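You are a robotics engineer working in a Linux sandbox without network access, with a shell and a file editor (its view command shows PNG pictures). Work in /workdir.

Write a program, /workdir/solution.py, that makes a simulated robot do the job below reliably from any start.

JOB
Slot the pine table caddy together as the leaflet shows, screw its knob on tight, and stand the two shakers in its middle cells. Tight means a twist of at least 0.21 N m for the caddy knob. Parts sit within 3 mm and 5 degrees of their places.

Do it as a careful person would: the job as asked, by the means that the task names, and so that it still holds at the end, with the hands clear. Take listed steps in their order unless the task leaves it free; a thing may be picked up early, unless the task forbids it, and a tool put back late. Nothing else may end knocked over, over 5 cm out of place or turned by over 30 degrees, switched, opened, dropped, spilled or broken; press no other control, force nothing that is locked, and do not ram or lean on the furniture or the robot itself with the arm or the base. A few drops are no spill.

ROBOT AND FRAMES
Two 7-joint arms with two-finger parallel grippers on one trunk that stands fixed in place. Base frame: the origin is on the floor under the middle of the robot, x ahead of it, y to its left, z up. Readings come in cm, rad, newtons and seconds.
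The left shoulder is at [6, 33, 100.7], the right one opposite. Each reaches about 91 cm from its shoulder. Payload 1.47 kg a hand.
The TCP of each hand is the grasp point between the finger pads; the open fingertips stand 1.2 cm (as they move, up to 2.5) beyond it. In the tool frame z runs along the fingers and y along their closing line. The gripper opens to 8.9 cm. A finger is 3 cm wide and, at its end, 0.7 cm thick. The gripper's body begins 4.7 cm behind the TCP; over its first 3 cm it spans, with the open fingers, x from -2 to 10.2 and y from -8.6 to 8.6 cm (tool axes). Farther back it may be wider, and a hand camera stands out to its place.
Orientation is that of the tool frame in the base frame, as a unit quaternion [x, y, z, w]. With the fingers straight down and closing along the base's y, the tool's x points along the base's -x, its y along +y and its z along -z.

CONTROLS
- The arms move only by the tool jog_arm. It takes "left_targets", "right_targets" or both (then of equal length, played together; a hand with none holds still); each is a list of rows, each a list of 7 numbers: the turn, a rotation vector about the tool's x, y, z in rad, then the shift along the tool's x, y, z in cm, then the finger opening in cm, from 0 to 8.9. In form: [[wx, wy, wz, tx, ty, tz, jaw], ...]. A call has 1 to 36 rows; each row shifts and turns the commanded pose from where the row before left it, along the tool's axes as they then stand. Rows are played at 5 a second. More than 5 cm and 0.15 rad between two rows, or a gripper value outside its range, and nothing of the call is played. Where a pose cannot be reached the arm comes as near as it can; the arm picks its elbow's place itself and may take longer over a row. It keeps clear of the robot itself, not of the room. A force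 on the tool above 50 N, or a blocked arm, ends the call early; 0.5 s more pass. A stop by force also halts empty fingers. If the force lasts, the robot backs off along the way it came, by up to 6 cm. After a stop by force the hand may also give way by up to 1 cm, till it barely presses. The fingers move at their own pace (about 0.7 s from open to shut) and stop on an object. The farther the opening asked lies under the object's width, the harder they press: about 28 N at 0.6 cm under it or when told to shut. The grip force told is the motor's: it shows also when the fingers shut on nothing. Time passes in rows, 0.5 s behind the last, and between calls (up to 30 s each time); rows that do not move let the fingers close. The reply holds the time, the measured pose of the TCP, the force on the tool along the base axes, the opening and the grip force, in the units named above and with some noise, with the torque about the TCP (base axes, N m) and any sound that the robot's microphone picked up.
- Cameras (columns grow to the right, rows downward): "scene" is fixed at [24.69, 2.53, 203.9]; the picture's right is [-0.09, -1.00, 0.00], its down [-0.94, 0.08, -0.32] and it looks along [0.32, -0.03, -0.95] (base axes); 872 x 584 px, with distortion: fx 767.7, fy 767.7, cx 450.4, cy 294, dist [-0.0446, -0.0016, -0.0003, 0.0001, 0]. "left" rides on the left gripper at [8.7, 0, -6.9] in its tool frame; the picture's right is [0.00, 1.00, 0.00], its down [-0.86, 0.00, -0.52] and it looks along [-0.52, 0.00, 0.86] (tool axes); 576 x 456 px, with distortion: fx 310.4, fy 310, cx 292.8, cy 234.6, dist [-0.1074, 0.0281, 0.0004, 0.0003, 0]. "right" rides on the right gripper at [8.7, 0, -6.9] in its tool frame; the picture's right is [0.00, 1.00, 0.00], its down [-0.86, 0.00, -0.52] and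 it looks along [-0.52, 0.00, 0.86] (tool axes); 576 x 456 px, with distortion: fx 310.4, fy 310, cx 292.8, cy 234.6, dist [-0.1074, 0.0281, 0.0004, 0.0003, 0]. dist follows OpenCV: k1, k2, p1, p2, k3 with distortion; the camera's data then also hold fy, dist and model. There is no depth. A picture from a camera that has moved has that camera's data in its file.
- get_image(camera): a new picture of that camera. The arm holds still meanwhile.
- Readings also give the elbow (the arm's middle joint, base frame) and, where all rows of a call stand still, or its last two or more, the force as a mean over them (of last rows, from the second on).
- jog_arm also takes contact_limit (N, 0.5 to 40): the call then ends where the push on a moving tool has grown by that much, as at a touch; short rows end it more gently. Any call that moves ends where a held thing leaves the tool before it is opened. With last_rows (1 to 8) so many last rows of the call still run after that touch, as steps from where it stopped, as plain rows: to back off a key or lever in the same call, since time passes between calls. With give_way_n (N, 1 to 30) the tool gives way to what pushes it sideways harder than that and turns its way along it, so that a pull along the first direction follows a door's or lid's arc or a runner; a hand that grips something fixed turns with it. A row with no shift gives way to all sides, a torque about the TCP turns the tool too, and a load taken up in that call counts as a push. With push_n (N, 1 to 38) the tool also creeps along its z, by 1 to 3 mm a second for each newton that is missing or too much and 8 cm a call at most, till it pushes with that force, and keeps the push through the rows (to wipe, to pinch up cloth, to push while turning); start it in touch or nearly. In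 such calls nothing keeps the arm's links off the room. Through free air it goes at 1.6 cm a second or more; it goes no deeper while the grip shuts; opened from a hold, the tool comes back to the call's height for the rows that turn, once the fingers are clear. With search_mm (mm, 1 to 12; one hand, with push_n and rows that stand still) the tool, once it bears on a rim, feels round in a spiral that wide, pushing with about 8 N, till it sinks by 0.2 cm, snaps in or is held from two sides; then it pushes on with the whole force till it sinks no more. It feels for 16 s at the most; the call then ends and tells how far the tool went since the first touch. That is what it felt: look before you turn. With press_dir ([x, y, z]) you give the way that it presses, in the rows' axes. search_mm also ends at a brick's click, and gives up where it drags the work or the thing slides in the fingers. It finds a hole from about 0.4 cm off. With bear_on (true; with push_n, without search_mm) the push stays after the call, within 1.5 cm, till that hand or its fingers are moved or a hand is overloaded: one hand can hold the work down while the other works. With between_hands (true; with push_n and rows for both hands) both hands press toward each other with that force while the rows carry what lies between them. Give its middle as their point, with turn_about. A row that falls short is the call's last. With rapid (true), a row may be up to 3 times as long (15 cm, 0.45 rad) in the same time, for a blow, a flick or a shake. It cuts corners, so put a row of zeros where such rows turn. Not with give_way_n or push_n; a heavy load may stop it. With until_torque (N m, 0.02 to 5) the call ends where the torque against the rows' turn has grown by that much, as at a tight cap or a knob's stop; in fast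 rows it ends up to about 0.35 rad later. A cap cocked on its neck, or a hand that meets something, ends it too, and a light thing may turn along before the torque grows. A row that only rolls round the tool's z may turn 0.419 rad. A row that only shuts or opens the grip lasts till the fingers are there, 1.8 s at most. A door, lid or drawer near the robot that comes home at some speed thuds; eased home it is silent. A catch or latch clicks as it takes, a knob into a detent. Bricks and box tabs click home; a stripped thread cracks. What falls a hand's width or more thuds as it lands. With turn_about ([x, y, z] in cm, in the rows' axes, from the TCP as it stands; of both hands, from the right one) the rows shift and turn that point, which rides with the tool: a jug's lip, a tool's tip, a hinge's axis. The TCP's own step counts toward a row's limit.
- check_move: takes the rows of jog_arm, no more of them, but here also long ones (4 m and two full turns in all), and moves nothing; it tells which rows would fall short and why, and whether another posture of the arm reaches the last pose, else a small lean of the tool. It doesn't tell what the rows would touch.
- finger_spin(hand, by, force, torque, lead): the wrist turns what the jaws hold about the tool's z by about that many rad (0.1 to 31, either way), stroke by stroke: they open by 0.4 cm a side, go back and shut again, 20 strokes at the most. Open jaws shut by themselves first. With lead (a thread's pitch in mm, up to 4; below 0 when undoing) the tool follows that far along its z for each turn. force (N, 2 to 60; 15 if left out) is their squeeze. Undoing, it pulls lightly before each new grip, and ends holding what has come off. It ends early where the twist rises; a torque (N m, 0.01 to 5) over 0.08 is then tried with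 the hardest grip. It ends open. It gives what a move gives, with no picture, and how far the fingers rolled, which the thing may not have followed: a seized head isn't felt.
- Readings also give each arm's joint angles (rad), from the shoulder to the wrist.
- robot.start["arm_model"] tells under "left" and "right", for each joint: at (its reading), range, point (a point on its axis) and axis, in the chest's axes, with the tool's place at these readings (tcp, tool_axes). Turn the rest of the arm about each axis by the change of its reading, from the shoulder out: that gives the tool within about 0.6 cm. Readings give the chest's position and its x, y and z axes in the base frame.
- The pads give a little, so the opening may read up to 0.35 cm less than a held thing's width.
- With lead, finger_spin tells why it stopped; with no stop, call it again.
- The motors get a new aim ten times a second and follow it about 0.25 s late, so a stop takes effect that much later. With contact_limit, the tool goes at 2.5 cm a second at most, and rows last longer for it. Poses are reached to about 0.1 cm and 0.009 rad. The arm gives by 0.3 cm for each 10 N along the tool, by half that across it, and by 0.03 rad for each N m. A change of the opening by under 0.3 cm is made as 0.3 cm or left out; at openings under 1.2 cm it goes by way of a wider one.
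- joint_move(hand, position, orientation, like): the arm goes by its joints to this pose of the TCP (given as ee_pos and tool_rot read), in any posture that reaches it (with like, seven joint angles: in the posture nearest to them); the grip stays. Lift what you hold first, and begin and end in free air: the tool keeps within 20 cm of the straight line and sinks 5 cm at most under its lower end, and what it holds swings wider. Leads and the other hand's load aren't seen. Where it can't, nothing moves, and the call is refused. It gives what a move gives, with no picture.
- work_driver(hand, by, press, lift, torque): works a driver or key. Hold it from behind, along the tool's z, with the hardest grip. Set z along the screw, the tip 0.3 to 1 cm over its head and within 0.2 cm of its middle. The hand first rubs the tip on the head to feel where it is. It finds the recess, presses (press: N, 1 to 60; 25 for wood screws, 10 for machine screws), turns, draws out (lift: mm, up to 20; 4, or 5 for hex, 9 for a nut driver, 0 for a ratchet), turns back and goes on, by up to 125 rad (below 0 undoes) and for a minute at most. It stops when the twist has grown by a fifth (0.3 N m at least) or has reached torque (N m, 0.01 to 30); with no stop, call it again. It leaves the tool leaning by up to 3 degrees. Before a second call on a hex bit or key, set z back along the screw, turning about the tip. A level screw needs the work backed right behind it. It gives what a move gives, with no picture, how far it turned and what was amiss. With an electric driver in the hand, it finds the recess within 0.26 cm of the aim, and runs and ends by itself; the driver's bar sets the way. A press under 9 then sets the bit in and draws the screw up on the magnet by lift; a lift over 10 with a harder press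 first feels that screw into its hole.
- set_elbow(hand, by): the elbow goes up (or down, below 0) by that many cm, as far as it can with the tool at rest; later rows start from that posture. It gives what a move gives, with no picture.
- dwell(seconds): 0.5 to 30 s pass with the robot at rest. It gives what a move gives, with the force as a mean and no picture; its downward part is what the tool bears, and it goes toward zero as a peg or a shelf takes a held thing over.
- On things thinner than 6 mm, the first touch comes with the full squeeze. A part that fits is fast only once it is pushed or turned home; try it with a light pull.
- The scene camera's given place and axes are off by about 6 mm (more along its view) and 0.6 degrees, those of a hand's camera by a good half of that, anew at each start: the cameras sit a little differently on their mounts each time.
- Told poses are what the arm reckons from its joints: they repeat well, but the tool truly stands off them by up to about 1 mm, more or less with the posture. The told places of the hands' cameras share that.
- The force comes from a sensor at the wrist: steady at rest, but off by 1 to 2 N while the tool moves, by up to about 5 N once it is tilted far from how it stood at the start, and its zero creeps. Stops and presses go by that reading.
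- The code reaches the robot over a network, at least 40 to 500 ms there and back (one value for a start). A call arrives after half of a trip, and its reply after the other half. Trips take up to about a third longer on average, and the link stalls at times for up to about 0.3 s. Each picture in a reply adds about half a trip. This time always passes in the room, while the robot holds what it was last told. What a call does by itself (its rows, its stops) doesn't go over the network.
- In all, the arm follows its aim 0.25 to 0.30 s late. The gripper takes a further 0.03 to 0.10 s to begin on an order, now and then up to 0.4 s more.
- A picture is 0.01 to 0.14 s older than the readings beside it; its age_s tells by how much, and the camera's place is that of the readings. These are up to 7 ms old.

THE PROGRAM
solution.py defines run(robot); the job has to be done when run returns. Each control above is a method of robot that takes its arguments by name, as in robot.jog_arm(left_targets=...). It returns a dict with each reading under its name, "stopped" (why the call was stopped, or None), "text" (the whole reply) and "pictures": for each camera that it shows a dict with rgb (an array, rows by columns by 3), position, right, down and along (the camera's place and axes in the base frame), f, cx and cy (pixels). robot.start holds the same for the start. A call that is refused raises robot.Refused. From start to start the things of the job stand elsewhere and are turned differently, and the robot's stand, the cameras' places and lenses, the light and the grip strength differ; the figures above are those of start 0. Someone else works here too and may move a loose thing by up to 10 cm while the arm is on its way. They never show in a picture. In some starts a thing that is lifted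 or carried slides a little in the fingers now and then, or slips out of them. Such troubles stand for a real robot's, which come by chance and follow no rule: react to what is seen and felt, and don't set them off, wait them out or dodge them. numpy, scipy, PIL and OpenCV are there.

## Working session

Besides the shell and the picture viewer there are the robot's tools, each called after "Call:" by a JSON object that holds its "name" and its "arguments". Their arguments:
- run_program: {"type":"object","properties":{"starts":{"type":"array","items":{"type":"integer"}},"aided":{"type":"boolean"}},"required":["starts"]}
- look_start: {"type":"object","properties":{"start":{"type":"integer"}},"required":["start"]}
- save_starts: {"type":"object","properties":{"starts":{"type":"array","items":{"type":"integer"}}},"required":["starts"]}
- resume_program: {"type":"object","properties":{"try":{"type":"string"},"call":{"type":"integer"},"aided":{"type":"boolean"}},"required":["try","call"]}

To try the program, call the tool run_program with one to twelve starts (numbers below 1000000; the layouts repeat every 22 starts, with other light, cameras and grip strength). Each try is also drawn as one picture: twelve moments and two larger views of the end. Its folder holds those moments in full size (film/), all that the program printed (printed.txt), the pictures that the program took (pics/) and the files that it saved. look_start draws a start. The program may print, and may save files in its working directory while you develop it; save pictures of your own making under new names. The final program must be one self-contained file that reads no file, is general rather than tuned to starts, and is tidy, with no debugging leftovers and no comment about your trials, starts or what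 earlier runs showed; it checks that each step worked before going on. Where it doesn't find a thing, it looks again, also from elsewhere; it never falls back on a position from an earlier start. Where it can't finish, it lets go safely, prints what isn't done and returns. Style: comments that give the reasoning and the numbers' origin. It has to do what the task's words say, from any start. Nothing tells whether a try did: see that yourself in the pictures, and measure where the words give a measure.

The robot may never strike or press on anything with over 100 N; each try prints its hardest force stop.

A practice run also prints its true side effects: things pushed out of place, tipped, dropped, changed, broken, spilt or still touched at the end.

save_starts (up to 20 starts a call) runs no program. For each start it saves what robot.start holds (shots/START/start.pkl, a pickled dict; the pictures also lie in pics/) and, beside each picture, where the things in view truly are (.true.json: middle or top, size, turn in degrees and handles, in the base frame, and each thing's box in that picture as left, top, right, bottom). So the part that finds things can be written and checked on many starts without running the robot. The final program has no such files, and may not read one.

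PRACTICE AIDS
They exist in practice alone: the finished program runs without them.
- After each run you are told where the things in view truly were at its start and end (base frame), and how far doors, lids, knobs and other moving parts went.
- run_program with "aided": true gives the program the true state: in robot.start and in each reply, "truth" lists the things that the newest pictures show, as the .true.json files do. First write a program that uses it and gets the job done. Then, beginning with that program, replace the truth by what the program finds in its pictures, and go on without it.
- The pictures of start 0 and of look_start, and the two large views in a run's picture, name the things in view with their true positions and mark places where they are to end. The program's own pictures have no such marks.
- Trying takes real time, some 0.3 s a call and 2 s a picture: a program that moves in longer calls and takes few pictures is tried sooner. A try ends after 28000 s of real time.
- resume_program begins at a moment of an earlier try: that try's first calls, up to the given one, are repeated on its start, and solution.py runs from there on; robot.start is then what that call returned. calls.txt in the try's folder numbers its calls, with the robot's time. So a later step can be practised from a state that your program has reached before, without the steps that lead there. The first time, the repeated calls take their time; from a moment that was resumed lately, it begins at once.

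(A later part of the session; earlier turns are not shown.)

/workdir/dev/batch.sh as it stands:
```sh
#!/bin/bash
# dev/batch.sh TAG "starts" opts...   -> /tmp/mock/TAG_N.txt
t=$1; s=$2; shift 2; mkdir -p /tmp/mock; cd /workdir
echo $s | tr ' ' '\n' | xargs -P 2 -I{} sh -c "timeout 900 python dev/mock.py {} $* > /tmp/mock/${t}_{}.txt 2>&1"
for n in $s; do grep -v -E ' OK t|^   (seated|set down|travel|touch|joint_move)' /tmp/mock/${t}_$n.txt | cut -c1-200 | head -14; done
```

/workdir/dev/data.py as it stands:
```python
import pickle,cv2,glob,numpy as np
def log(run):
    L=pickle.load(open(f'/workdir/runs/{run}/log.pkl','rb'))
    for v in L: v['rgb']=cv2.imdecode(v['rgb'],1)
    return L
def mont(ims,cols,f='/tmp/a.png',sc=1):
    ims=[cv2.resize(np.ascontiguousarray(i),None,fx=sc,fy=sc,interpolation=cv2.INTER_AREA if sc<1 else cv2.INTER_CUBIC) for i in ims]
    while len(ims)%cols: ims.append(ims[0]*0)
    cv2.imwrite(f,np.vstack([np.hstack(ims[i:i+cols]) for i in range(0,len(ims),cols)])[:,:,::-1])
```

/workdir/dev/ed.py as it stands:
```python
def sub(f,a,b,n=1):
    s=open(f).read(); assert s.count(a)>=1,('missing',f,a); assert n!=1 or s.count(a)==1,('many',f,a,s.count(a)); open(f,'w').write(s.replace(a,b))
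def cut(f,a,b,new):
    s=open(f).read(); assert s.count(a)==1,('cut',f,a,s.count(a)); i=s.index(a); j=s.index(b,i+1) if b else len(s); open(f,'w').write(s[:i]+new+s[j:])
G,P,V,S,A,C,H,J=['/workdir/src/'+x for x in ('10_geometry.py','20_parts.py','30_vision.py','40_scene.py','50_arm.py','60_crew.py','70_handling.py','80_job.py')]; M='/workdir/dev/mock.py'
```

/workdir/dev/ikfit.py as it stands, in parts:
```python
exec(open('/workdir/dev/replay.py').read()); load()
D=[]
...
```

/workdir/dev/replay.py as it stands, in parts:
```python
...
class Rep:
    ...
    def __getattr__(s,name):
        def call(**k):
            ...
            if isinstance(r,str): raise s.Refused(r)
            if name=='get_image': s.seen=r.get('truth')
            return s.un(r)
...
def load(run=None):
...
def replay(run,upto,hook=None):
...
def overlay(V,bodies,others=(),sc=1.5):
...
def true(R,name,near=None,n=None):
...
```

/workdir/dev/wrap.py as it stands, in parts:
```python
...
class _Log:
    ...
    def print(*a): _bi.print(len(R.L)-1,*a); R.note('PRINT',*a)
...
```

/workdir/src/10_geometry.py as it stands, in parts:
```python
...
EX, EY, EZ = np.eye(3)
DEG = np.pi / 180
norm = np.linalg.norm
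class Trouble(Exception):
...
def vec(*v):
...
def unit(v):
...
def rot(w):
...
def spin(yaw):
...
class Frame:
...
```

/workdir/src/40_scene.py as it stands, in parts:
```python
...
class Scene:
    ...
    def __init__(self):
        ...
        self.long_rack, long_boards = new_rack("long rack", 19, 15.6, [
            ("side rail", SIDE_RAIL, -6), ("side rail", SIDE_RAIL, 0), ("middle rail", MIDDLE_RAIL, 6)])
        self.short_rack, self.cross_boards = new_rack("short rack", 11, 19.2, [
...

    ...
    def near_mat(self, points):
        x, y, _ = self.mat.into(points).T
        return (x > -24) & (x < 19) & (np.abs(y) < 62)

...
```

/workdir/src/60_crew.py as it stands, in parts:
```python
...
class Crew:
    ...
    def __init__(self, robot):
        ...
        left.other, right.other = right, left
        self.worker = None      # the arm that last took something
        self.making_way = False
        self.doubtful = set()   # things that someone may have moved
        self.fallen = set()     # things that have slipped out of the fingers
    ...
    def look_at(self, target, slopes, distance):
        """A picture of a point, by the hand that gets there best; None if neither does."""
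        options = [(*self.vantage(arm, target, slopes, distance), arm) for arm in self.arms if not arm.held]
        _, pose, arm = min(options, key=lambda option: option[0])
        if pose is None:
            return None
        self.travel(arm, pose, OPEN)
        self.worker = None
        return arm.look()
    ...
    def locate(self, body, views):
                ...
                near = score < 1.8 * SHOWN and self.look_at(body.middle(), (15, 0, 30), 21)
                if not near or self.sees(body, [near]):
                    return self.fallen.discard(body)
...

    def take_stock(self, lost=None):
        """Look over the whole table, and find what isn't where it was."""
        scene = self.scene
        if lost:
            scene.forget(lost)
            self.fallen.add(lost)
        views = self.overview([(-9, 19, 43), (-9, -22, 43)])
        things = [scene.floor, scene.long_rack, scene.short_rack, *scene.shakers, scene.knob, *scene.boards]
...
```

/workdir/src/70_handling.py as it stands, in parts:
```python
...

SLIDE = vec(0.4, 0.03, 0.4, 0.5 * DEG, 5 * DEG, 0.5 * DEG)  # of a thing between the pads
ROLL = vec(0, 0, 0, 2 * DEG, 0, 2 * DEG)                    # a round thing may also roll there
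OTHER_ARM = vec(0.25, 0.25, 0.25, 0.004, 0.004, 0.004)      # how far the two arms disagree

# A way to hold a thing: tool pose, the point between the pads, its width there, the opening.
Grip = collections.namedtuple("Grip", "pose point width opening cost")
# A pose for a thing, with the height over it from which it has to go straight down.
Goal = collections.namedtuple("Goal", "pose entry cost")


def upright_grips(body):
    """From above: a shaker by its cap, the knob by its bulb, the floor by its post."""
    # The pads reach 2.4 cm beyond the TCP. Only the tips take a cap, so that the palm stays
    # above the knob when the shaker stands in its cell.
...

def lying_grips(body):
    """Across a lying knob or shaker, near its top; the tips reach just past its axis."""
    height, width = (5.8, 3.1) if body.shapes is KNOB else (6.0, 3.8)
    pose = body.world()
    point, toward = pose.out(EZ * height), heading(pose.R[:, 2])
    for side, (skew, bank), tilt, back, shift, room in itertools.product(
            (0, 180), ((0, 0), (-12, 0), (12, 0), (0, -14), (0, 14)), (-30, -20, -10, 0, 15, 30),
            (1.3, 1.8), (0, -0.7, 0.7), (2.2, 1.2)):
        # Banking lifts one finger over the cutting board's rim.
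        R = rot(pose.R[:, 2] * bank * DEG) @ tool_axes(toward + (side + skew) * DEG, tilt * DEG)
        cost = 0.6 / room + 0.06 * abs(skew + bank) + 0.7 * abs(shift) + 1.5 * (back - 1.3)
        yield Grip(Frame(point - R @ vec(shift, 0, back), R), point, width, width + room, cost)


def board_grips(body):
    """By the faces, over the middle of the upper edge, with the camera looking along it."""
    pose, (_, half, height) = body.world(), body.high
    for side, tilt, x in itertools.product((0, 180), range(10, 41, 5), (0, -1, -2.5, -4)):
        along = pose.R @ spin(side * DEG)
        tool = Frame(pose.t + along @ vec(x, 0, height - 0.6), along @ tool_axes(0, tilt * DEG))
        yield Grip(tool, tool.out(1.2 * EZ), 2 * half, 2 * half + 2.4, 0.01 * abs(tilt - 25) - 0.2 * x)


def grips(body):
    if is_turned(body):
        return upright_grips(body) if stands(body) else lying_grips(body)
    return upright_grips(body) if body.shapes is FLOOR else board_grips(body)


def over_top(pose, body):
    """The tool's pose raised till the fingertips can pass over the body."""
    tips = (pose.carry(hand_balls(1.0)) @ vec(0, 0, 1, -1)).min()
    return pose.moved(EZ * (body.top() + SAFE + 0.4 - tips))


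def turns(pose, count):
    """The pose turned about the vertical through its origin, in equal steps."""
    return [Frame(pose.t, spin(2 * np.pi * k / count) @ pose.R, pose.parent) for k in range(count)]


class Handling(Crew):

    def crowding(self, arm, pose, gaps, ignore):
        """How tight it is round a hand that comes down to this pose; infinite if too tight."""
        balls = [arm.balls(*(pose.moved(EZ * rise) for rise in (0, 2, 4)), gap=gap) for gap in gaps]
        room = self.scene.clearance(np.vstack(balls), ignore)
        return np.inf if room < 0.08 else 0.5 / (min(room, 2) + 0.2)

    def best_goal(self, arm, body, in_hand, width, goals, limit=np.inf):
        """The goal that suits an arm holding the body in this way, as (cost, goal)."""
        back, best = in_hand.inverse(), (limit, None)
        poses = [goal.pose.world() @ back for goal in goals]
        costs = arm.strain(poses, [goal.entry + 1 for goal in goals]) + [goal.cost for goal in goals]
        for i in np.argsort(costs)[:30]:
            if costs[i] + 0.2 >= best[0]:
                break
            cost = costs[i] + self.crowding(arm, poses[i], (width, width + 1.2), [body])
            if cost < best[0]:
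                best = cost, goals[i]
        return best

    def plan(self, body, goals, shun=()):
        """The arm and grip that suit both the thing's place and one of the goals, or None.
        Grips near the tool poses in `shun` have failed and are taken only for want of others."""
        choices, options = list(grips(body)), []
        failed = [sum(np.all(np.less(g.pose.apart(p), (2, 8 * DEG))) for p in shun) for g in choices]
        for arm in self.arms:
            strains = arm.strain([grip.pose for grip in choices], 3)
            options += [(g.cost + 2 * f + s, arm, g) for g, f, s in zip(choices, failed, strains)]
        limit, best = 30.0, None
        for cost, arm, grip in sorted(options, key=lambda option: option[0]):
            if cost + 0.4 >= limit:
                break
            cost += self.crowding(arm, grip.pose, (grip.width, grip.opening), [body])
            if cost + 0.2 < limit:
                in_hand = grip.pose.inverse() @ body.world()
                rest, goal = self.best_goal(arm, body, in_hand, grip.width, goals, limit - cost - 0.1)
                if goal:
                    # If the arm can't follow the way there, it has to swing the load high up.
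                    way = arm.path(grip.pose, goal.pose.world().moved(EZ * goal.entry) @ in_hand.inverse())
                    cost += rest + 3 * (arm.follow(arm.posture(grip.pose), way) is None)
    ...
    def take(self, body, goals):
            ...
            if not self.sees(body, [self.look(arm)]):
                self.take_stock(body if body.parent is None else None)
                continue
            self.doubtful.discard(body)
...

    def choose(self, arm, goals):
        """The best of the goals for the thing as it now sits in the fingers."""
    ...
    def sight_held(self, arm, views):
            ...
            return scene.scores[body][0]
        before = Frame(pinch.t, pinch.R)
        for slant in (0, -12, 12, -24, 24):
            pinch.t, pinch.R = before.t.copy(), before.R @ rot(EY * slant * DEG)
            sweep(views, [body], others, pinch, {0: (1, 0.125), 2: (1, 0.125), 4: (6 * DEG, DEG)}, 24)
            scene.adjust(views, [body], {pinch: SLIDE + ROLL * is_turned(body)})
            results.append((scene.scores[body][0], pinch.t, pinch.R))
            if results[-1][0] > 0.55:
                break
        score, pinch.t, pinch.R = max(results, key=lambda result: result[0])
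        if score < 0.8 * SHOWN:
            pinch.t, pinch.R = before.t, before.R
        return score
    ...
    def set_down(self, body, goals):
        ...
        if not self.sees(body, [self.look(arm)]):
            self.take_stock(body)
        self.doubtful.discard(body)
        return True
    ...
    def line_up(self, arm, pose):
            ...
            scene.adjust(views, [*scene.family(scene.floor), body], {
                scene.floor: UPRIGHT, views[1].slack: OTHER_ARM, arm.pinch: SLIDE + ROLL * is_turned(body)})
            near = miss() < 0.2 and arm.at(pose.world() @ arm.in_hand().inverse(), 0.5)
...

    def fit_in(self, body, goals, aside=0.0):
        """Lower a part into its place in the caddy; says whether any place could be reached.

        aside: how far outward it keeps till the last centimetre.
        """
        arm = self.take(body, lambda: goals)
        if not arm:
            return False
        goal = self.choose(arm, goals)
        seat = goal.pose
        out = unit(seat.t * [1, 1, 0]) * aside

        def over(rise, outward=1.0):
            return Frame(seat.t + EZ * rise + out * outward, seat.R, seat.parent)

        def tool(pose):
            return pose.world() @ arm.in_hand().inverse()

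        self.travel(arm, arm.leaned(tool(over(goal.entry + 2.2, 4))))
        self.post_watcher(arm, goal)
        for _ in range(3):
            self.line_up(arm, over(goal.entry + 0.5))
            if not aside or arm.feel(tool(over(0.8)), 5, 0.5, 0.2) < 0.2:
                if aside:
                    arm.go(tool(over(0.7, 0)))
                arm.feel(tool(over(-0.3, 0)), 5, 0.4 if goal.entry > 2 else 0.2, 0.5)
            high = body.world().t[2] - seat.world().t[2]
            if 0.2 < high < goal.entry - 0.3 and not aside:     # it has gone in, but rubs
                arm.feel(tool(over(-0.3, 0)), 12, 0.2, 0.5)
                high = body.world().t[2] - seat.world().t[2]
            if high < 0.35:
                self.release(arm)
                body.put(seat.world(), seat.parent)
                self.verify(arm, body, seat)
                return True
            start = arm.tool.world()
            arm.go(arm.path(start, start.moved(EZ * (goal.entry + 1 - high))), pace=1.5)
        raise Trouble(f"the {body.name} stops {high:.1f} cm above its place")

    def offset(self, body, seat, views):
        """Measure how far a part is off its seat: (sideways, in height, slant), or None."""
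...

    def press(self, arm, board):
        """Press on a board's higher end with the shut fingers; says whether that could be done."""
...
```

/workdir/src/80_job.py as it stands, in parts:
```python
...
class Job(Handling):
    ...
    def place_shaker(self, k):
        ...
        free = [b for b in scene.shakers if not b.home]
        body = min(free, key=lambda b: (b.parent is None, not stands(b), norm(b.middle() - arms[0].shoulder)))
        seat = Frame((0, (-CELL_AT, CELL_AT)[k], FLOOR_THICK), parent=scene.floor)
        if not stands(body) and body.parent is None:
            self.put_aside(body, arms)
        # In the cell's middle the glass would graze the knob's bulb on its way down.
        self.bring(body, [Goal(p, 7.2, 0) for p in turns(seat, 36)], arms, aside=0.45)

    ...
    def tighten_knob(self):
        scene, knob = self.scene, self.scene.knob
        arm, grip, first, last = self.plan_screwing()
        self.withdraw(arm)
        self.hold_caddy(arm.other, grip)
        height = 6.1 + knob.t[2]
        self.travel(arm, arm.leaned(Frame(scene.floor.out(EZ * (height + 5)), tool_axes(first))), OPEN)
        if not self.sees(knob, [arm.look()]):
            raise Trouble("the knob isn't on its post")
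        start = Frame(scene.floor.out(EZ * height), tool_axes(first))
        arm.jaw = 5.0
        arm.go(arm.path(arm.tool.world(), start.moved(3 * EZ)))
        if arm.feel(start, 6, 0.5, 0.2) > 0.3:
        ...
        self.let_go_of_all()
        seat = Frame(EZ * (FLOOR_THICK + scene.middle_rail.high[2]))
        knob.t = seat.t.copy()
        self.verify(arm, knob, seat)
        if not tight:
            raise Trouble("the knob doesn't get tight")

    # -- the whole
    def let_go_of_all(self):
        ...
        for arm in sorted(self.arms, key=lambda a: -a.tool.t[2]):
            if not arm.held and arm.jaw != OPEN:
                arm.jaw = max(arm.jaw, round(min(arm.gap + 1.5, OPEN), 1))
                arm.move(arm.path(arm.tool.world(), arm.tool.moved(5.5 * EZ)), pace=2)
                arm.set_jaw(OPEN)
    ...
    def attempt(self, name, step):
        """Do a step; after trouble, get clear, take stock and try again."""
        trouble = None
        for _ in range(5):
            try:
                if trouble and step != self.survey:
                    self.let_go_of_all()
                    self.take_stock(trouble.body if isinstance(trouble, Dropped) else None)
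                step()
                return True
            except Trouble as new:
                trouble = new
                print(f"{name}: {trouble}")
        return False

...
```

```bash
cd /workdir; python - <<'E'
exec(open('dev/ed.py').read())
cut(H,"SLIDE = vec(","def upright_grips",'''SLIDE = vec(0.4, 0.03, 0.4, 0.5 * DEG, 5 * DEG, 0.5 * DEG)  # of a thing between the pads
ROLL = vec(0, 0, 0, 2 * DEG, 0, 2 * DEG)                    # a thick thing may also roll there
OTHER_ARM = vec(0.25, 0.25, 0.25, 0.004, 0.004, 0.004)      # how far the two arms disagree
HAND_OVER = 8.0                                             # its cost, beside those of grips

# A way to hold a thing: tool pose, the point between the pads, its width there, the opening,
# and the side from which the hand comes.
Grip = collections.namedtuple("Grip", "pose point width opening cost away", defaults=[EZ])
# A pose for a thing, with the height over it from which it has to go straight down.
Goal = collections.namedtuple("Goal", "pose entry cost")


''')
cut(H,"def lying_grips(body):","def over_top",'''def lying_grips(body):
    """Across a lying knob or shaker, near its top; the tips reach just past its axis. Where it
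    has fallen against something, also farther along. Places are (height, width, cost)."""
    places = ([(5.8, 3.1, 0), (2.9, 1.65, 4), (0.9, 2.35, 5)] if body.shapes is KNOB
              else [(6.0, 3.8, 0), (8.3, 3.5, 3), (3.5, 3.9, 3), (1.5, 3.95, 4)])
    pose = body.world()
    for (height, width, extra), side, (skew, bank), tilt, back, shift, room in itertools.product(
            places, (0, 180), ((0, 0), (-12, 0), (12, 0), (0, -14), (0, 14)),
            (-30, -20, -10, 0, 15, 30), (1.3, 1.8), (0, -0.7, 0.7), (2.2, 1.2)):
        # Banking lifts one finger over the cutting board's rim.
        R = rot(pose.R[:, 2] * bank * DEG) @ tool_axes(heading(pose.R[:, 2]) + (side + skew) * DEG, tilt * DEG)
        point = pose.out(EZ * height)
        cost = extra + 0.6 / room + 0.06 * abs(skew + bank) + 0.7 * abs(shift) + 1.5 * (back - 1.3)
        yield Grip(Frame(point - R @ vec(shift, 0, back), R), point, width, width + room, cost)


def top_grips(board):
    """By the faces, over the middle of the upper edge, with the camera looking along it."""
    pose, (_, half, height) = board.world(), board.high
    for side, tilt, x in itertools.product((0, 180), range(10, 41, 5), (0, -1, -2.5, -4)):
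        along = pose.R @ spin(side * DEG)
        tool = Frame(pose.t + along @ vec(x, 0, height - 0.6), along @ tool_axes(0, tilt * DEG))
        yield Grip(tool, tool.out(1.2 * EZ), 2 * half, 2 * half + 2.4, 0.01 * abs(tilt - 25) - 0.2 * x,
                   -tool.R[:, 2] if board.tipped else EZ)


def rim_grips(board):
    """By the faces, anywhere round the rim."""
    length, half, height = board.high
    for turn, side in itertools.product((0, 90, 180, 270), (0, 180)):
        rim = board.world() @ Frame(board.pivot, rot(EY * turn * DEG) @ spin(side * DEG))
        span, out = (height / 2, length) if turn % 180 else (length, height / 2)
        for x, tilt, depth, room in itertools.product(
                np.linspace(2.2 - span, span - 2.2, int(span) // 2 * 2 - 1), (-30, -10, 10, 30, 50),
                (0.5, -0.7), (2.4, 1.2)):
            tool = rim @ Frame((x, 0, out - depth), tool_axes(0, tilt * DEG))
            cost = 1.5 + 0.1 * abs(x) + 0.01 * abs(tilt - 10) - 0.5 * depth + 0.6 / room
            yield Grip(tool, tool.out(1.5 * EZ), 2 * half, 2 * half + room, cost, -tool.R[:, 2])


def flat_grips(board):
    """Across a board that lies on a face, from edge to edge; the tips reach nearly through."""
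    pose, (length, half, height) = board.world(), board.high
    face = pose.R @ rot(-EX * np.sign(pose.R[2, 1]) * np.pi / 2)     # its z is the upper face's
    for x, side, (tilt, bank), reach, room in itertools.product(
            [x for x in (0, -3.4, 3.4, -6.8, 6.8, -10.2, 10.2) if abs(x) < length], (0, 180),
            itertools.product((0, -12, 12, -25, 25), (0, -12, 12)), (0.7, -0.15, -0.35), (2.2, 1.1)):
        low = TAB * (board.shapes is SIDE_RAIL and abs(x) != 6.8)
        width, depth = height - low, 2 * half + reach
        R = face @ rot(EX * bank * DEG) @ tool_axes(side * DEG, tilt * DEG)
        # Aslant, one finger has to go deeper for the other to catch, and a corner leads.
        depth += width / 2 * abs(np.sin(bank * DEG)) - 1.5 * abs(np.sin(tilt * DEG))
        tips = pose.out((x, 0, low + width / 2)) + (half - depth) * face[:, 2]
        cost = (0.6 / (2 * half + reach) + 0.05 * abs(tilt) + 0.1 * abs(bank) + 0.6 / room
                + 0.3 * abs(abs(x) - 6.8))      # out of the middle, which the other hand will take
        yield Grip(Frame(tips - fingertip(width) * R[:, 2], R), tips - 0.3 * R[:, 2], width,
                   min(width + room, OPEN), cost, -R[:, 2])


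def grips(body):
    """The ways to take a thing that leave it room in front of the palm."""
    if body.shapes is FLOOR:
        return list(upright_grips(body))
    if is_turned(body):
        ways = upright_grips(body) if stands(body) else lying_grips(body)
    else:
        ways = [*top_grips(body), *rim_grips(body), *flat_grips(body)] if body.tipped else top_grips(body)
    return [g for g in ways if (body.distance(g.pose.out(PALM[:, :3])) - PALM[:, 3]).min() > 0.2]


''')
cut(H,"class Handling(Crew):","    def choose(self, arm, goals):",'''class Handling(Crew):

    def __init__(self, robot):
        super().__init__(robot)
        self.shunned = []       # tool poses at which a grip has failed

    def crowding(self, arm, pose, gaps, ignore, away=EZ):
        """How tight it is round a hand that comes in to this pose; infinite if too tight."""
        poses = [pose.moved(away * back) for back in (0, 2, 4)]
        if away is not EZ:
            poses += [pose.moved(5.5 * away + rise * EZ) for rise in (0, 3, 6)]
        room = self.scene.clearance(np.vstack([arm.balls(*poses, gap=gap) for gap in gaps]), ignore)
        return np.inf if room < 0.08 else 0.5 / (min(room, 2) + 0.2)

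    def best_goal(self, arm, body, in_hand, width, goals, limit=np.inf):
        """The goal that suits an arm holding the body in this way, as (cost, goal)."""
        back, best = in_hand.inverse(), (limit, None)
        poses = [goal.pose.world() @ back for goal in goals]
        costs = (arm.strain(poses, [goal.entry + 1 for goal in goals]) + [goal.cost for goal in goals]
                 + self.whim(len(goals)))
        for i in np.argsort(costs)[:30]:
            if costs[i] + 0.2 >= best[0]:
                break
            cost = costs[i] + self.crowding(arm, poses[i], (width, width + 1.2), [body])
            if cost < best[0]:
                best = cost, goals[i]
        return best

    def onward(self, arm, body, grip, goals, limit=np.inf):
        """The cost of bringing the body to a goal with this grip; infinite if over the limit."""
        in_hand = grip.pose.inverse() @ body.world()
        cost, goal = self.best_goal(arm, body, in_hand, grip.width, goals, limit)
        if not goal:
            return np.inf
        # If the arm can't follow the way there, it has to swing the load high up.
        way = arm.path(grip.pose, goal.pose.world().moved(EZ * goal.entry) @ in_hand.inverse())
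        return cost + 3 * (arm.follow(arm.posture(grip.pose), way) is None)

    def plan(self, body, goals):
        """The arm and grip that suit both the thing's place and one of the goals, or None."""
        choices, options = grips(body), []
        hands = np.array([g.pose.carry(hand_balls(round(g.width, 1))) for g in choices])
        room = self.scene.room(hands[..., :3].reshape(-1, 3), [body]) - hands[..., 3].ravel()
        choices = list(itertools.compress(choices, room.reshape(len(hands), -1).min(1) > 0))
        failed = [sum(np.all(np.less(g.pose.apart(p), (2.5, 20 * DEG))) for p in self.shunned) for g in choices]
        for arm in self.arms * bool(choices):
            costs = arm.strain([g.pose for g in choices], 3) + self.whim(len(choices))
            options += [(g.cost + 3 * f + cost, arm, g) for g, f, cost in zip(choices, failed, costs)]
        limit, best = 30.0, None
        for cost, arm, grip in sorted(options, key=lambda option: option[0]):
            if cost + 0.4 >= limit:
                break
            cost += self.crowding(arm, grip.pose, (grip.width, grip.opening), [body], grip.away)
            if cost + 0.2 < limit:
                cost += min(self.onward(arm, body, grip, goals, limit - cost - 0.1),
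                            HAND_OVER if body.tipped and body in self.scene.boards else np.inf)
                if cost < limit:
                    limit, best = cost, (arm, grip)
        return best

    def take(self, body, goals):
        """Pick a thing up in a way that suits the goals. Returns the arm, or None if none does."""
        for _ in range(7):
            for arm in self.arms:
                if arm.held is body:
                    return arm
            if self.doubtful:
                self.take_stock()
            choice = self.plan(body, goals())
            if not choice:
                return None
            arm, grip = choice
            if arm is not self.worker:
                self.withdraw(arm.other)
                self.worker = arm
            # Look once more with the fingers just clear of it: someone may have moved it meanwhile.
            before = body.world()
            if grip.away is EZ:
                self.travel(arm, arm.leaned(over_top(grip.pose, body)), OPEN)
            else:
                self.travel(arm, arm.leaned(grip.pose.moved(5.5 * grip.away)), grip.opening)
            if not self.sees(body, [self.look(arm)], 0.5 if body.tipped else 1.0):
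                self.shunned.append(grip.pose)
                self.take_stock(body if body.parent is None else None)
                continue
            self.doubtful.discard(body)
            if np.all(np.less(body.world().apart(before), (0.8, 8 * DEG))):
                grip = carried(grip, body.world() @ before.inverse())
                if self.close_on(arm, grip):
                    arm.hold(body, grip.point)
                    arm.go(arm.leaned(arm.tool.moved(2.5 * EZ)), pace=1.5)
        raise Trouble(f"the {body.name} couldn't be taken")

    def close_on(self, arm, grip):
        """Come in round a thing and shut the fingers; says whether they have it."""
        hover = grip.pose.moved(grip.away * ((arm.tool.t - grip.pose.t) @ grip.away))
        arm.jaw = grip.opening
        arm.go(arm.path(arm.tool.world(), arm.leaned(hover)))
        arm.move(arm.path(hover, grip.pose), pace=0.5, contact_limit=6)
        if arm.at(grip.pose, 0.3, 2 * DEG):
            arm.set_jaw(0)
            if -0.4 < arm.gap - grip.width < 0.3 and arm.gap > 0.3:
                return True
            arm.jaw = grip.opening
        arm.move(arm.path(arm.tool.world(), hover))
        self.shunned.append(grip.pose)
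        return False

    def plan_meeting(self, giver, goals):
        """Where the other hand can take over the held board, as (giver's pose, taker's grip).
        It takes it so that it can go on to a goal; failing that, by an end, to hand it back."""
        scene, taker, board = self.scene, giver.other, giver.held
        offers, giving = [], giver.tool.carry(hand_balls(round(giver.gap + 1, 1)))
        for grip in grips(board):
            if grip.width < grip.opening - 2 < 2:
                room = between(giving, grip.pose.carry(hand_balls(round(grip.opening, 1))))
                in_hand = grip.pose.inverse() @ board.world()
                if room > 1:
                    cost, _ = self.best_goal(taker, board, in_hand, grip.width, goals)
                    in_way = max(9 - norm(in_hand.out(board.high * EZ)), 0)
                    offers.append((grip.cost + 4 / min(room, 4) + min(cost, HAND_OVER + 2 + in_way),
                                   carried(grip, giver.tool.inverse())))
        # The board is tried in all attitudes, over the cutting board's near half, above the caddy.
        places = [scene.mat.out((x, 0, z)) * [1, 0, 1] + y * EY
                  for x in (-12, -5) for y in (-8, 0, 8, 16) for z in (17, 23)]
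        attitudes = [spin(yaw * DEG) @ rot(EY * pitch * DEG) @ rot(EX * roll * DEG) for yaw, pitch, roll
                     in itertools.product(range(0, 360, 30), (0, -25, 25, -55, 55), range(0, 360, 30))]
        poses = stack([Frame(p - R @ board.pivot, R) @ giver.in_hand().inverse()
                       for p in places for R in attitudes])
        strains = giver.strain(poses) + 0.05 * (poses.t[:, 2] - scene.top())
        easy = np.argsort(strains)[:1500]
        poses, strains, options = Frame(poses.t[easy], poses.R[easy]), strains[easy], []
        for cost, grip in sorted(offers, key=lambda offer: offer[0])[:120]:
            costs = cost + strains + self.whim(len(easy)) + np.maximum(
                *(taker.strain(poses @ grip.pose.moved(back * grip.away)) for back in (0, 8)))
            options += [(costs[i], Frame(poses.t[i], poses.R[i]), grip) for i in np.argsort(costs)[:8]]
        for cost, pose, grip in sorted(options, key=lambda option: option[0]):
            if cost == np.inf:
                break
            taking = pose @ grip.pose
            ready = taking @ Frame(-8 * EZ)
            giving = giver.swept(pose, pose @ Frame(-6 * EZ))
            coming = taker.balls(*(ready.moved(rise * EZ) for rise in (0, 4, 8, 12)), gap=grip.opening)
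            if (scene.clearance(np.vstack([giving, coming, taker.balls(taking)]), [board]) > SAFE + 0.5
                    and between(coming, giver.swept(pose)) > APART + 0.3
                    and between(giver.balls(pose)[-4:], taker.balls(taking)) > APART
                    and between(giver.balls(pose), taker.balls(taking)[-4:]) > APART):
                return pose, grip
        raise Trouble(f"there is no way to pass the {board.name} to the other hand")

    def hand_over(self, giver, goals):
        """Pass the held board to the other hand; returns that arm."""
        taker, board = giver.other, giver.held
        self.withdraw(taker)
        self.withdraw(giver)
        self.sight_held(giver, [giver.look()])
        board.tipped = True
        pose, grip = self.plan_meeting(giver, goals)
        grip = carried(grip, giver.in_hand().inverse())
        self.travel(giver, pose)
        self.travel(taker, (board.world() @ grip.pose) @ Frame(-8 * EZ), grip.opening)
        # The taker goes by its own camera, since the two arms don't quite agree.
        seen = new_board(board.name, board.shapes)
        seen.put(board.world())
        seen.tipped = True
        self.scene.known.remove(board)
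        shown = self.sees(seen, [taker.look()], 0.7)
        self.scene.known.append(board)
        grip = carried(grip, seen.world())
        if not shown or not self.close_on(taker, grip):
            raise Trouble(f"the {taker.side} hand didn't get hold of the {board.name}")
        giver.let_go().put(seen.world())
        taker.hold(board, grip.point)
        giver.jaw = min(round(giver.gap + 2, 1), OPEN)
        giver.move(giver.path(giver.tool.world(), giver.tool @ Frame(-6 * EZ)), pace=1.5)
        self.withdraw(giver)
        self.worker = taker
        return taker

''')
sub(H,"def over_top(pose, body):",'''def carried(grip, move):
    """The grip, moved along with what it is on."""
    away = grip.away if grip.away is EZ else move.R @ grip.away
    return grip._replace(pose=move @ grip.pose, point=move.out(grip.point), away=away)


def over_top(pose, body):''')
cut(H,"        before = Frame(pinch.t, pinch.R)\n","        score, pinch.t",'''        before = Frame(pinch.t, pinch.R)
        for slant in (0, -12, 12, -24, 24):
            pinch.t, pinch.R = before.t.copy(), before.R @ rot(EY * slant * DEG)
            if arm.gap > 4.2:       # a board held by its edges may have squared itself to the pads
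                sweep(views, [body], others, pinch, {2: (0.6, 0.2), 3: (14 * DEG, DEG)}, 24)
            sweep(views, [body], others, pinch, {0: (1, 0.125), 2: (1, 0.125), 4: (6 * DEG, DEG)}, 24)
            scene.adjust(views, [body], {pinch: SLIDE + ROLL * (arm.gap > 1.5)})
            results.append((scene.scores[body][0], pinch.t, pinch.R))
            if results[-1][0] > 0.55:
                break
''')
sub(H,"arm.pinch: SLIDE + ROLL * is_turned(body)})","arm.pinch: SLIDE + ROLL * (arm.gap > 1.5)})")
sub(H,'''        if pose is None:
            raise Trouble(f"there is no place to watch the {body.name} from")
        self.travel(watcher, pose, OPEN)
''','''        self.travel(watcher, pose or watcher.rest, OPEN)
''')
cut(H,"    def fit_in(self, body, goals, aside=0.0):","    def press(self, arm, board):",'''    def fit_in(self, body, goals, aside=0.0):
        """Lower a part into its place in the caddy; says whether any place could be reached.

        aside: how far outward it keeps till the last centimetre.
        """
        if self.is_in(body, goals):
            return True
        arm = self.take(body, lambda: goals)
        if not arm:
            return False
        for _ in range(3 * (body in self.scene.boards)):
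            if self.best_goal(arm, body, arm.in_hand(), arm.gap, goals, 20)[1]:
                break
            arm = self.hand_over(arm, goals)
        goal = self.choose(arm, goals)
        seat = goal.pose
        out = unit(seat.t * [1, 1, 0]) * aside

        def over(rise, shift=out):
            return Frame(seat.t + EZ * rise + shift, seat.R, seat.parent)

        def tool(rise, shift=out):
            return over(rise, shift).world() @ arm.in_hand().inverse()

        def lower(rise, shift, force=5):
            arm.feel(tool(rise, shift), force, 0.4 if goal.entry > 2 and force < 10 else 0.2, 0.5)
            return body.world().t[2] - seat.world().t[2]

        self.travel(arm, arm.leaned(tool(goal.entry + 2.2, 4 * out)))
        self.post_watcher(arm, goal)
        for attempt in range(3):
            self.line_up(arm, over(goal.entry + 0.5))
            if aside and lower(0.7, out) < 0.9:
                arm.go(tool(0.7, 0))
            shift = np.zeros(3)
            high = lower(-0.3, shift)
            # The post fits to within 1 mm. A part that stands on the rim is tried a bit to each side.
            for turn in range(0, 360, 60) if not aside else ():
                if abs(high - goal.entry) < 0.4:
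                    shift = spin((turn + 30 * attempt) * DEG) @ EX * (0.13 + 0.04 * attempt)
                    for _ in range(2):
                        arm.move(tool(goal.entry + 0.5, shift))
                    high = lower(-0.3, shift)
            if 0.2 < high < goal.entry - 0.3 and not aside:     # it has gone in, but rubs
                high = lower(-0.3, shift, 12)
            if high < 0.35:
                self.release(arm)
                body.put(seat.world())
                if not self.verify(arm, body, seat):
                    raise Trouble(f"the {body.name} doesn't sit in its place")
                return True
            start = arm.tool.world()
            arm.go(arm.path(start, start.moved(EZ * (goal.entry + 1 - high))), pace=1.5)
        raise Trouble(f"the {body.name} stops {high:.1f} cm above its place")

    def is_in(self, body, goals):
        """Whether an earlier try, or a fall, has left the part in its place, as a fresh look shows."""
        pose = body.world()
        seat = min((goal.pose for goal in goals), key=lambda seat: seat.world().apart(pose)[1])
        near = norm(seat.world().t - pose.t) < 1.3 and lean(body) < 10 * DEG
        if not near or any(arm.held is body for arm in self.arms):
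            return False
        arm = self.look_at(body.middle(), (25, 35, 15), 21)
        return bool(arm) and self.verify(arm, body, seat)

    def offset(self, body, seat, views):
        """Measure how far a part is off its seat: (sideways, in height, slant); infinite if unseen."""
        scene = self.scene
        # The post leaves the knob only its height, and a shaker has nothing to be stuck on.
        side, rise = 0.1 if body is scene.knob else 0.5, 0.1 if body in scene.shakers else 1.2
        sweep(views, [body], scene.known, body, {0: (side, 0.1), 1: (side, 0.1), 2: (rise, 0.1)}, 24)
        scene.adjust(views, [body], {body: np.r_[side / 2, side / 2, rise / 3, vec(6, 6, 2) * side * DEG]})
        if scene.judge([body], views) < 0.8 * SHOWN:
            return [np.inf] * 3
        ends = [body.pivot + s * EX * body.high * (not is_turned(body)) for s in (-1, 1)]
        shift = body.out(ends) - seat.out(ends)
        return norm(shift[:, :2], axis=1).max(), shift[:, 2].max(), angle_between(body.R[:, 2], seat.R[:, 2])

    def verify(self, arm, body, seat):
        """Check in pictures that a part sits in its place, pressing a board home that stands proud."""
        scene = self.scene
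        # 3 mm and 5 degrees are allowed. A board that is down is held nearer than that by its
        # joints, so for boards the height decides. The knob is drawn down by its thread.
        limits = ((0.45, 0.2, 7 * DEG) if body in scene.boards else
                  (0.27, 0.27, 4.5 * DEG) if body in scene.shakers else (0.3, 0.6, 5 * DEG))
        body.put(body.world(), scene.floor)
        for _ in range(3):
            body.home, body.play, body.tipped = Frame(seat.t, seat.R), JOINT_PLAY * (1 + 2 * is_turned(body)), False
            offset = self.offset(body, seat, self.sight_caddy(arm))
            if np.all(np.less(offset, limits)):
                return True
            if is_turned(body) or offset[0] == np.inf or not self.press(arm, body):
                break
        body.put(body.world())
        body.home, body.tipped = None, body in scene.boards
        return False

''')
sub(C,'''        """A picture of a point, by the hand that gets there best; None if neither does."""''','''        """Bring the camera that gets there best to a view of a point; returns its arm, if any."""''')
sub(C,'''        self.worker = None
        return arm.look()
''','''        self.worker = None
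        return arm
''')
sub(C,"if not near or self.sees(body, [near]):","if not near or self.sees(body, [near.look()], 0.7):")
# ---- job
sub(J,'''        body = min(free, key=lambda b: (b.parent is None, not stands(b), norm(b.middle() - arms[0].shoulder)))
        seat = Frame((0, (-CELL_AT, CELL_AT)[k], FLOOR_THICK), parent=scene.floor)
''','''        seat = Frame((0, (-CELL_AT, CELL_AT)[k], FLOOR_THICK), parent=scene.floor)
        # One that is in a hand, or was left on the caddy, comes first.
        body = min(free, key=lambda b: (b.parent is None, not self.in_the_way(b, self.site),
                                        not stands(b), norm(b.middle() - arms[0].shoulder)))
''')
sub(J,'''        scene, knob = self.scene, self.scene.knob
        arm, grip, first, last = self.plan_screwing()
''','''        scene, knob = self.scene, self.scene.knob
        if not knob.home:
            self.place_knob()
        arm, grip, first, last = self.plan_screwing()
''')
sub(J,'''        if not self.sees(knob, [arm.look()]):
            raise Trouble("the knob isn't on its post")
''','''        if not self.sees(knob, [arm.look()]):
            knob.put(knob.world())
            knob.home = None
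            raise Trouble("the knob isn't on its post")
''')
sub(J,'''        seat = Frame(EZ * (FLOOR_THICK + scene.middle_rail.high[2]))
        knob.t = seat.t.copy()
        self.verify(arm, knob, seat)
        if not tight:
            raise Trouble("the knob doesn't get tight")
''','''        seat = Frame(EZ * (FLOOR_THICK + scene.middle_rail.high[2]), parent=scene.floor)
        knob.put(seat.world(), scene.floor)
        if not tight:
            raise Trouble("the knob doesn't get tight")
        if not self.verify(arm, knob, seat):
            raise Trouble("the knob doesn't sit on the middle rail")
''')
sub(J,'''        trouble = None
        for _ in range(5):
            try:
                if trouble and step != self.survey:
                    self.let_go_of_all()
                    self.take_stock(trouble.body if isinstance(trouble, Dropped) else None)
                step()
                return True
            except Trouble as new:
                trouble = new
                print(f"{name}: {trouble}")
''','''        self.failures, self.shunned = 0, []
        for count in range(7):
            try:
                if count and step != self.survey:
                    self.let_go_of_all()
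                    self.take_stock()
                step()
                return True
            except Dropped as slip:
                self.lose(slip.body)
                print(f"{name}: {slip}")
            except Trouble as trouble:
                self.failures += 1
                print(f"{name}: {trouble}")
''')
sub(C,'''    def take_stock(self, lost=None):
        """Look over the whole table, and find what isn't where it was."""
        scene = self.scene
        if lost:
            scene.forget(lost)
            self.fallen.add(lost)
''','''    def lose(self, body):
        self.scene.forget(body)
        self.fallen.add(body)

    def take_stock(self):
        """Look over the whole table, and find what isn't where it was."""
        scene = self.scene
''')
sub(H,"                self.take_stock(body if body.parent is None else None)\n","                if body.parent is None:\n                    self.scene.forget(body)\n                self.take_stock()\n")
sub(H,"            self.take_stock(body)\n        self.doubtful","            self.lose(body)\n            self.take_stock()\n        self.doubtful")
sub(J,"            if not arm.held and arm.jaw != OPEN:\n                arm.jaw = max(arm.jaw, round(min(arm.gap + 1.5, OPEN), 1))\n","            if not arm.held and arm.jaw != OPEN:\n                arm.jaw = max(arm.jaw, round(min(arm.gap + 1.5, OPEN), 1))\n")
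E
cat > /tmp/t1.py <<'E'
exec(open('/workdir/dev/replay.py').read()); load('017_start36')
job0,R=replay('017_start36',76); vs=R.stack.get('locate',{}).get('views') or R.stack['take_stock']['views']; print(len(vs))
old=job0.scene; mounts=[(a.mount.t,a.mount.R) for a in job0.arms]
P={n:(b.world().t,b.world().R) for n,b in enumerate([old.mat,old.floor,old.long_rack,old.short_rack,*old.boards,old.knob,*old.shakers])}
pickle.dump((P,mounts),open('/tmp/p36.pkl','wb'))
print([(n,R.L[n][1]) for n in range(69,95) if R.L[n][0]=='get_image'], true(R,'side rail',vec(55,15,76)))
E
python /tmp/t1.py; dev/batch.sh a "10 7"
```

```text
slot in side rail 2: the side rail slipped out of the fingers
stop at 76 get_image
10 END torque 0.32 t 611 jm 8 in caddy 10 [array([ 0.02, -3.57,  1.4 ]), array([0.01, 3.54, 1.4 ])]
7 END torque 0.31 t 623 jm 9 in caddy 10 [array([-0.01, -3.53,  1.4 ]), array([-0.01,  3.56,  1.4 ])]Traceback (most recent call last):
  File "/tmp/t1.py", line 2, in <module>
    job0,R=replay('017_start36',76); vs=R.stack.get('locate',{}).get('views') or R.stack['take_stock']['views']; print(len(vs))
                                                                                 ~~~~~~~~~~~~~~~~~~~~~^^^^^^^^^
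KeyError: 'views'
```

```bash
cd /workdir; cat >> dev/replay.py <<'E'
def bodies_of(s): return [s.mat,s.floor,s.long_rack,s.short_rack,*s.boards,s.knob,*s.shakers]
def state(RUN,upto):
    """job (current src code) in the state the logged program had when it asked for call `upto`; cached"""
    f=f'/tmp/st_{RUN}_{upto}.pkl'
    if not os.path.exists(f):
        load(RUN); job,R=replay(RUN,upto); B=bodies_of(job.scene); par=B+[a.pinch for a in job.arms]
        pickle.dump(([(b.world().t,b.world().R,par.index(b.parent) if b.parent else None,b.home and (b.home.t,b.home.R),b.play,b.tipped,b in job.scene.known) for b in B],[(a.mount.t,a.mount.R,a.pinch.t,a.pinch.R,a.held and B.index(a.held),a.jaw) for a in job.arms],job.site and (job.site.world().t,job.site.world().R)),open(f,'wb'))
    load(); R=Rep(RUN,99999); job=Job(R); R.n=upto-1; B=bodies_of(job.scene); par=B+[a.pinch for a in job.arms]; bs,arms,site=pickle.load(open(f,'rb')); sync(job,R,upto-1)
    for a,(t,Rm,pt,pR,h,jaw) in zip(job.arms,arms): a.mount.put(Frame(t,Rm)); a.pinch.t,a.pinch.R=pt,pR; a.held=h and B[h]; a.jaw=a.jaw_sent=jaw; a.taken_at=a.tool.world()
    for b,(t,Rm,p,home,play,tip,kn) in zip(B,bs): b.put(Frame(t,Rm),None if p is None else par[p]); b.home=home and Frame(*home); b.play=play; b.tipped=tip
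    job.scene.known=[b for b,x in zip(B,bs) if x[-1]]
    if site: job.site=Body('site',CADDY,*site)
    return job,R
def sync(job,R,n):
    while R.L[n][0]=='get_image' or isinstance(R.L[n][2],str): n-=1
    for a in job.arms: a.read(R.L[n][2])
def view_at(job,R,n):
    sync(job,R,n); R.n=n-1; return job.arms[R.L[n][1]['camera']=='right'].look()
def pics(R,a,b): return [(n,R.L[n][1]['camera'][0]) for n in range(a,min(b,len(R.L))) if R.L[n][0]=='get_image']
E
cat > /tmp/t1.py <<'E'
exec(open('/workdir/dev/replay.py').read())
job,R=state('017_start36',72); sc=job.scene; print(pics(R,70,95),true(R,'side rail',vec(55,15,76),80))
b=[x for x in sc.boards if x not in sc.known][0]
for ns in ([p[0] for p in pics(R,70,95)][:2],[p[0] for p in pics(R,70,95)][:4]):
    vs=[view_at(job,R,n) for n in ns]; t=time.time(); sc.forget(b)
    L=sc.lies(b,vs); print(time.time()-t,[p.out(b.pivot) for p,_ in L[:4]])
    print(sc.find(b,vs),b.middle(),b.R[2],heading(b.R[:,0])/DEG,time.time()-t)
mont([overlay(v,[b],sc.known,1) for v in vs],2)
E
python /tmp/t1.py
```

```text
slot in side rail 2: the side rail slipped out of the fingers
stop at 72 jog_arm
[(74, 'l'), (76, 'r'), (77, 'l'), (78, 'r'), (80, 'l'), (82, 'r'), (84, 'l'), (86, 'r'), (88, 'l'), (90, 'l'), (92, 'r'), (94, 'l')] {'name': 'side rail', 'centre': [55.7, 15.1, 76.5], 'size': [24.0, 0.8, 5.6], 'yaw': -79.0, 'tilt': 90, 'foot_top_z': [76.1, 76.9]}Traceback (most recent call last):
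  File "/tmp/t1.py", line 3, in <module>
    b=[x for x in sc.boards if x not in sc.known][0]
      ~~~~~~~~~~~~~~~~~~~~~~~~~~~~~~~~~~~~~~~~~~~^^^
IndexError: list index out of range
```

```bash
cd /workdir; sed -i 's/b=\[x for x in sc.boards if x not in sc.known\]\[0\]/b=[x for x in sc.boards if x.parent is None][0]/' /tmp/t1.py; sed -i 's/^for ns in .*/for ns in ([74,76],[74,76,84,86]):/' /tmp/t1.py; python /tmp/t1.py
```

```text
[(74, 'l'), (76, 'r'), (77, 'l'), (78, 'r'), (80, 'l'), (82, 'r'), (84, 'l'), (86, 'r'), (88, 'l'), (90, 'l'), (92, 'r'), (94, 'l')] {'name': 'side rail', 'centre': [55.7, 15.1, 76.5], 'size': [24.0, 0.8, 5.6], 'yaw': -79.0, 'tilt': 90, 'foot_top_z': [76.1, 76.9]}
3.098022222518921 [array([55.69, 15.16, 75.95]), array([55.64, 14.98, 76.18]), array([55.83, 15.59, 78.93]), array([91.13,  7.71, 75.2 ])]
0.8364293777614838 [55.76 15.06 76.45] [-0.   -1.    0.02] 100.8283895812944 5.491838455200195
5.245129108428955 [array([91.44, 18.03, 72.42]), array([90.5 , 16.56, 74.78]), array([55.71, 15.19, 76.96]), array([56.98, 15.64, 72.96])]
0.8069073469148623 [55.75 15.05 76.5 ] [-0. -1.  0.] 100.9123469519359 10.8220055103302
```

```bash
cd /workdir; sed -i 's/(x > -24) & (x < 19)/(x > -24) \& (x < 16.5)/' src/40_scene.py; time dev/batch.sh b "0 2" slip=all; cat /tmp/mock/b_0.txt | cut -c1-170 | head -50
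```

```text
   SLIP knob
   fell to mat [-14.22  -8.86   1.38] axes up [-0.97 -0.22  0.07]
lay the caddy floor ready: the knob slipped out of the fingers
   SLIP caddy floor
lay the caddy floor ready: the caddy floor slipped out of the fingers
   SLIP side rail
   fell to mat [ 1.77 13.65  4.35] axes up [-0.32 -0.94  0.13]
slot in side rail 1: the side rail slipped out of the fingers
   SLIP side rail
   fell to mat [-9.91  9.78  4.2 ] axes up [-0. -0.  1.]
slot in side rail 2: the side rail slipped out of the fingers
   SLIP cross board
   fell to mat [-3.92  1.67  6.96] axes up [ 0.36 -0.49  0.79]
slot in cross board 1: the cross board slipped out of the fingers
   SLIP salt shaker
   fell to mat [-7.17 -7.    4.8 ] axes up [ 0. -0.  1.]
lay the caddy floor ready: the shaker slipped out of the fingers
   SLIP knob
   fell to mat [ -9.09 -32.59   1.38] axes up [-0.78  0.62  0.07]
lay the caddy floor ready: the knob slipped out of the fingers
   SLIP side rail
   fell to mat [-2.67 12.9   4.02] axes up [-0.29  0.95 -0.06]
slot in side rail 1: the side rail slipped out of the fingers
   SLIP side rail
   fell to mat [ 0.38 20.04  3.3 ] axes up [-0.  0.  1.]
slot in side rail 2: the side rail slipped out of the fingers
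   SLIP cross board
   fell to mat [ 8.42 -4.65  0.4 ] axes up [-0. -1. -0.]
0 find the parts OK t 47 calls 22 pics 10 cpu 13 
   SLIP knob
   fell to mat [-14.22  -8.86   1.38] axes up [-0.97 -0.22  0.07]
lay the caddy floor ready: the knob slipped out of the fingers
   SLIP caddy floor
   set down caddy floor [72.13  6.91 81.69] drop 6.99 lean 0.0
lay the caddy floor ready: the caddy floor slipped out of the fingers
   set down caddy floor [62.28  8.54 74.64] drop -0.06 lean 0.1
0 lay the caddy floor ready OK t 173 calls 89 pics 26 cpu 31 [62.34  8.46 74.71]
   SLIP side rail
   fell to mat [ 1.77 13.65  4.35] axes up [-0.32 -0.94  0.13]
slot in side rail 1: the side rail slipped out of the fingers
   seated side rail lateral 0.06 high -0.04 lean 0.1
0 slot in side rail 1 OK t 267 calls 139 pics 40 cpu 48 
   SLIP side rail
   fell to mat [-9.91  9.78  4.2 ] axes up [-0. -0.  1.]
slot in side rail 2: the side rail slipped out of the fingers
   seated side rail lateral 0.01 high -0.01 lean 0.1
0 slot in side rail 2 OK t 342 calls 180 pics 52 cpu 62 
   SLIP cross board
   fell to mat [-3.92  1.67  6.96] axes up [ 0.36 -0.49  0.79]
slot in cross board 1: the cross board slipped out of the fingers
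   seated cross board lateral 0.02 high -0.04 lean 0.1
0 slot in cross board 1 OK t 424 calls 223 pics 64 cpu 75 
   SLIP cross board
   fell to mat [  3.81 -22.05   2.5 ] axes up [0. 1. 0.]
slot in cross board 2: the cross board slipped out of the fingers
   seated cross board lateral 0.01 high -0.05 lean 0.1
0 slot in cross board 2 OK t 523 calls 273 pics 78 cpu 92 
   SLIP cross board
   fell to mat [  5.16 -22.86   2.5 ] axes up [ 0. -1.  0.]
slot in cross board 3: the cross board slipped out of the fingers
   seated cross board lateral 0.01 high -0.01 lean 0.0
0 slot in cross board 3 OK t 626 calls 325 pics 92 cpu 112 
   SLIP cross board
   fell to mat [  5.23 -30.2    2.5 ] axes up [ 0. -1.  0.]
slot in cross board 4: the cross board slipped out of the fingers
slot in cross board 4: the cross board is nowhere to be seen
slot in cross board 4: the cross board is nowhere to be seen
slot in cross board 4: the cross board is nowhere to be seen
slot in cross board 4: the cross board is nowhere to be seen
slot in cross board 4: the cross board is nowhere to be seen
slot in cross board 4: the cross board is nowhere to be seen
0 slot in cross board 4 FAILED t 848 calls 474 pics 161 cpu 275 
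0 END torque 0.00 t 855 jm 13 in caddy 5 [array([20.2 , -3.33,  0.  ]), array([45.9 ,  8.73, -1.2 ])]
real	4m35.348s
user	7m40.818s
sys	0m1.900s
```

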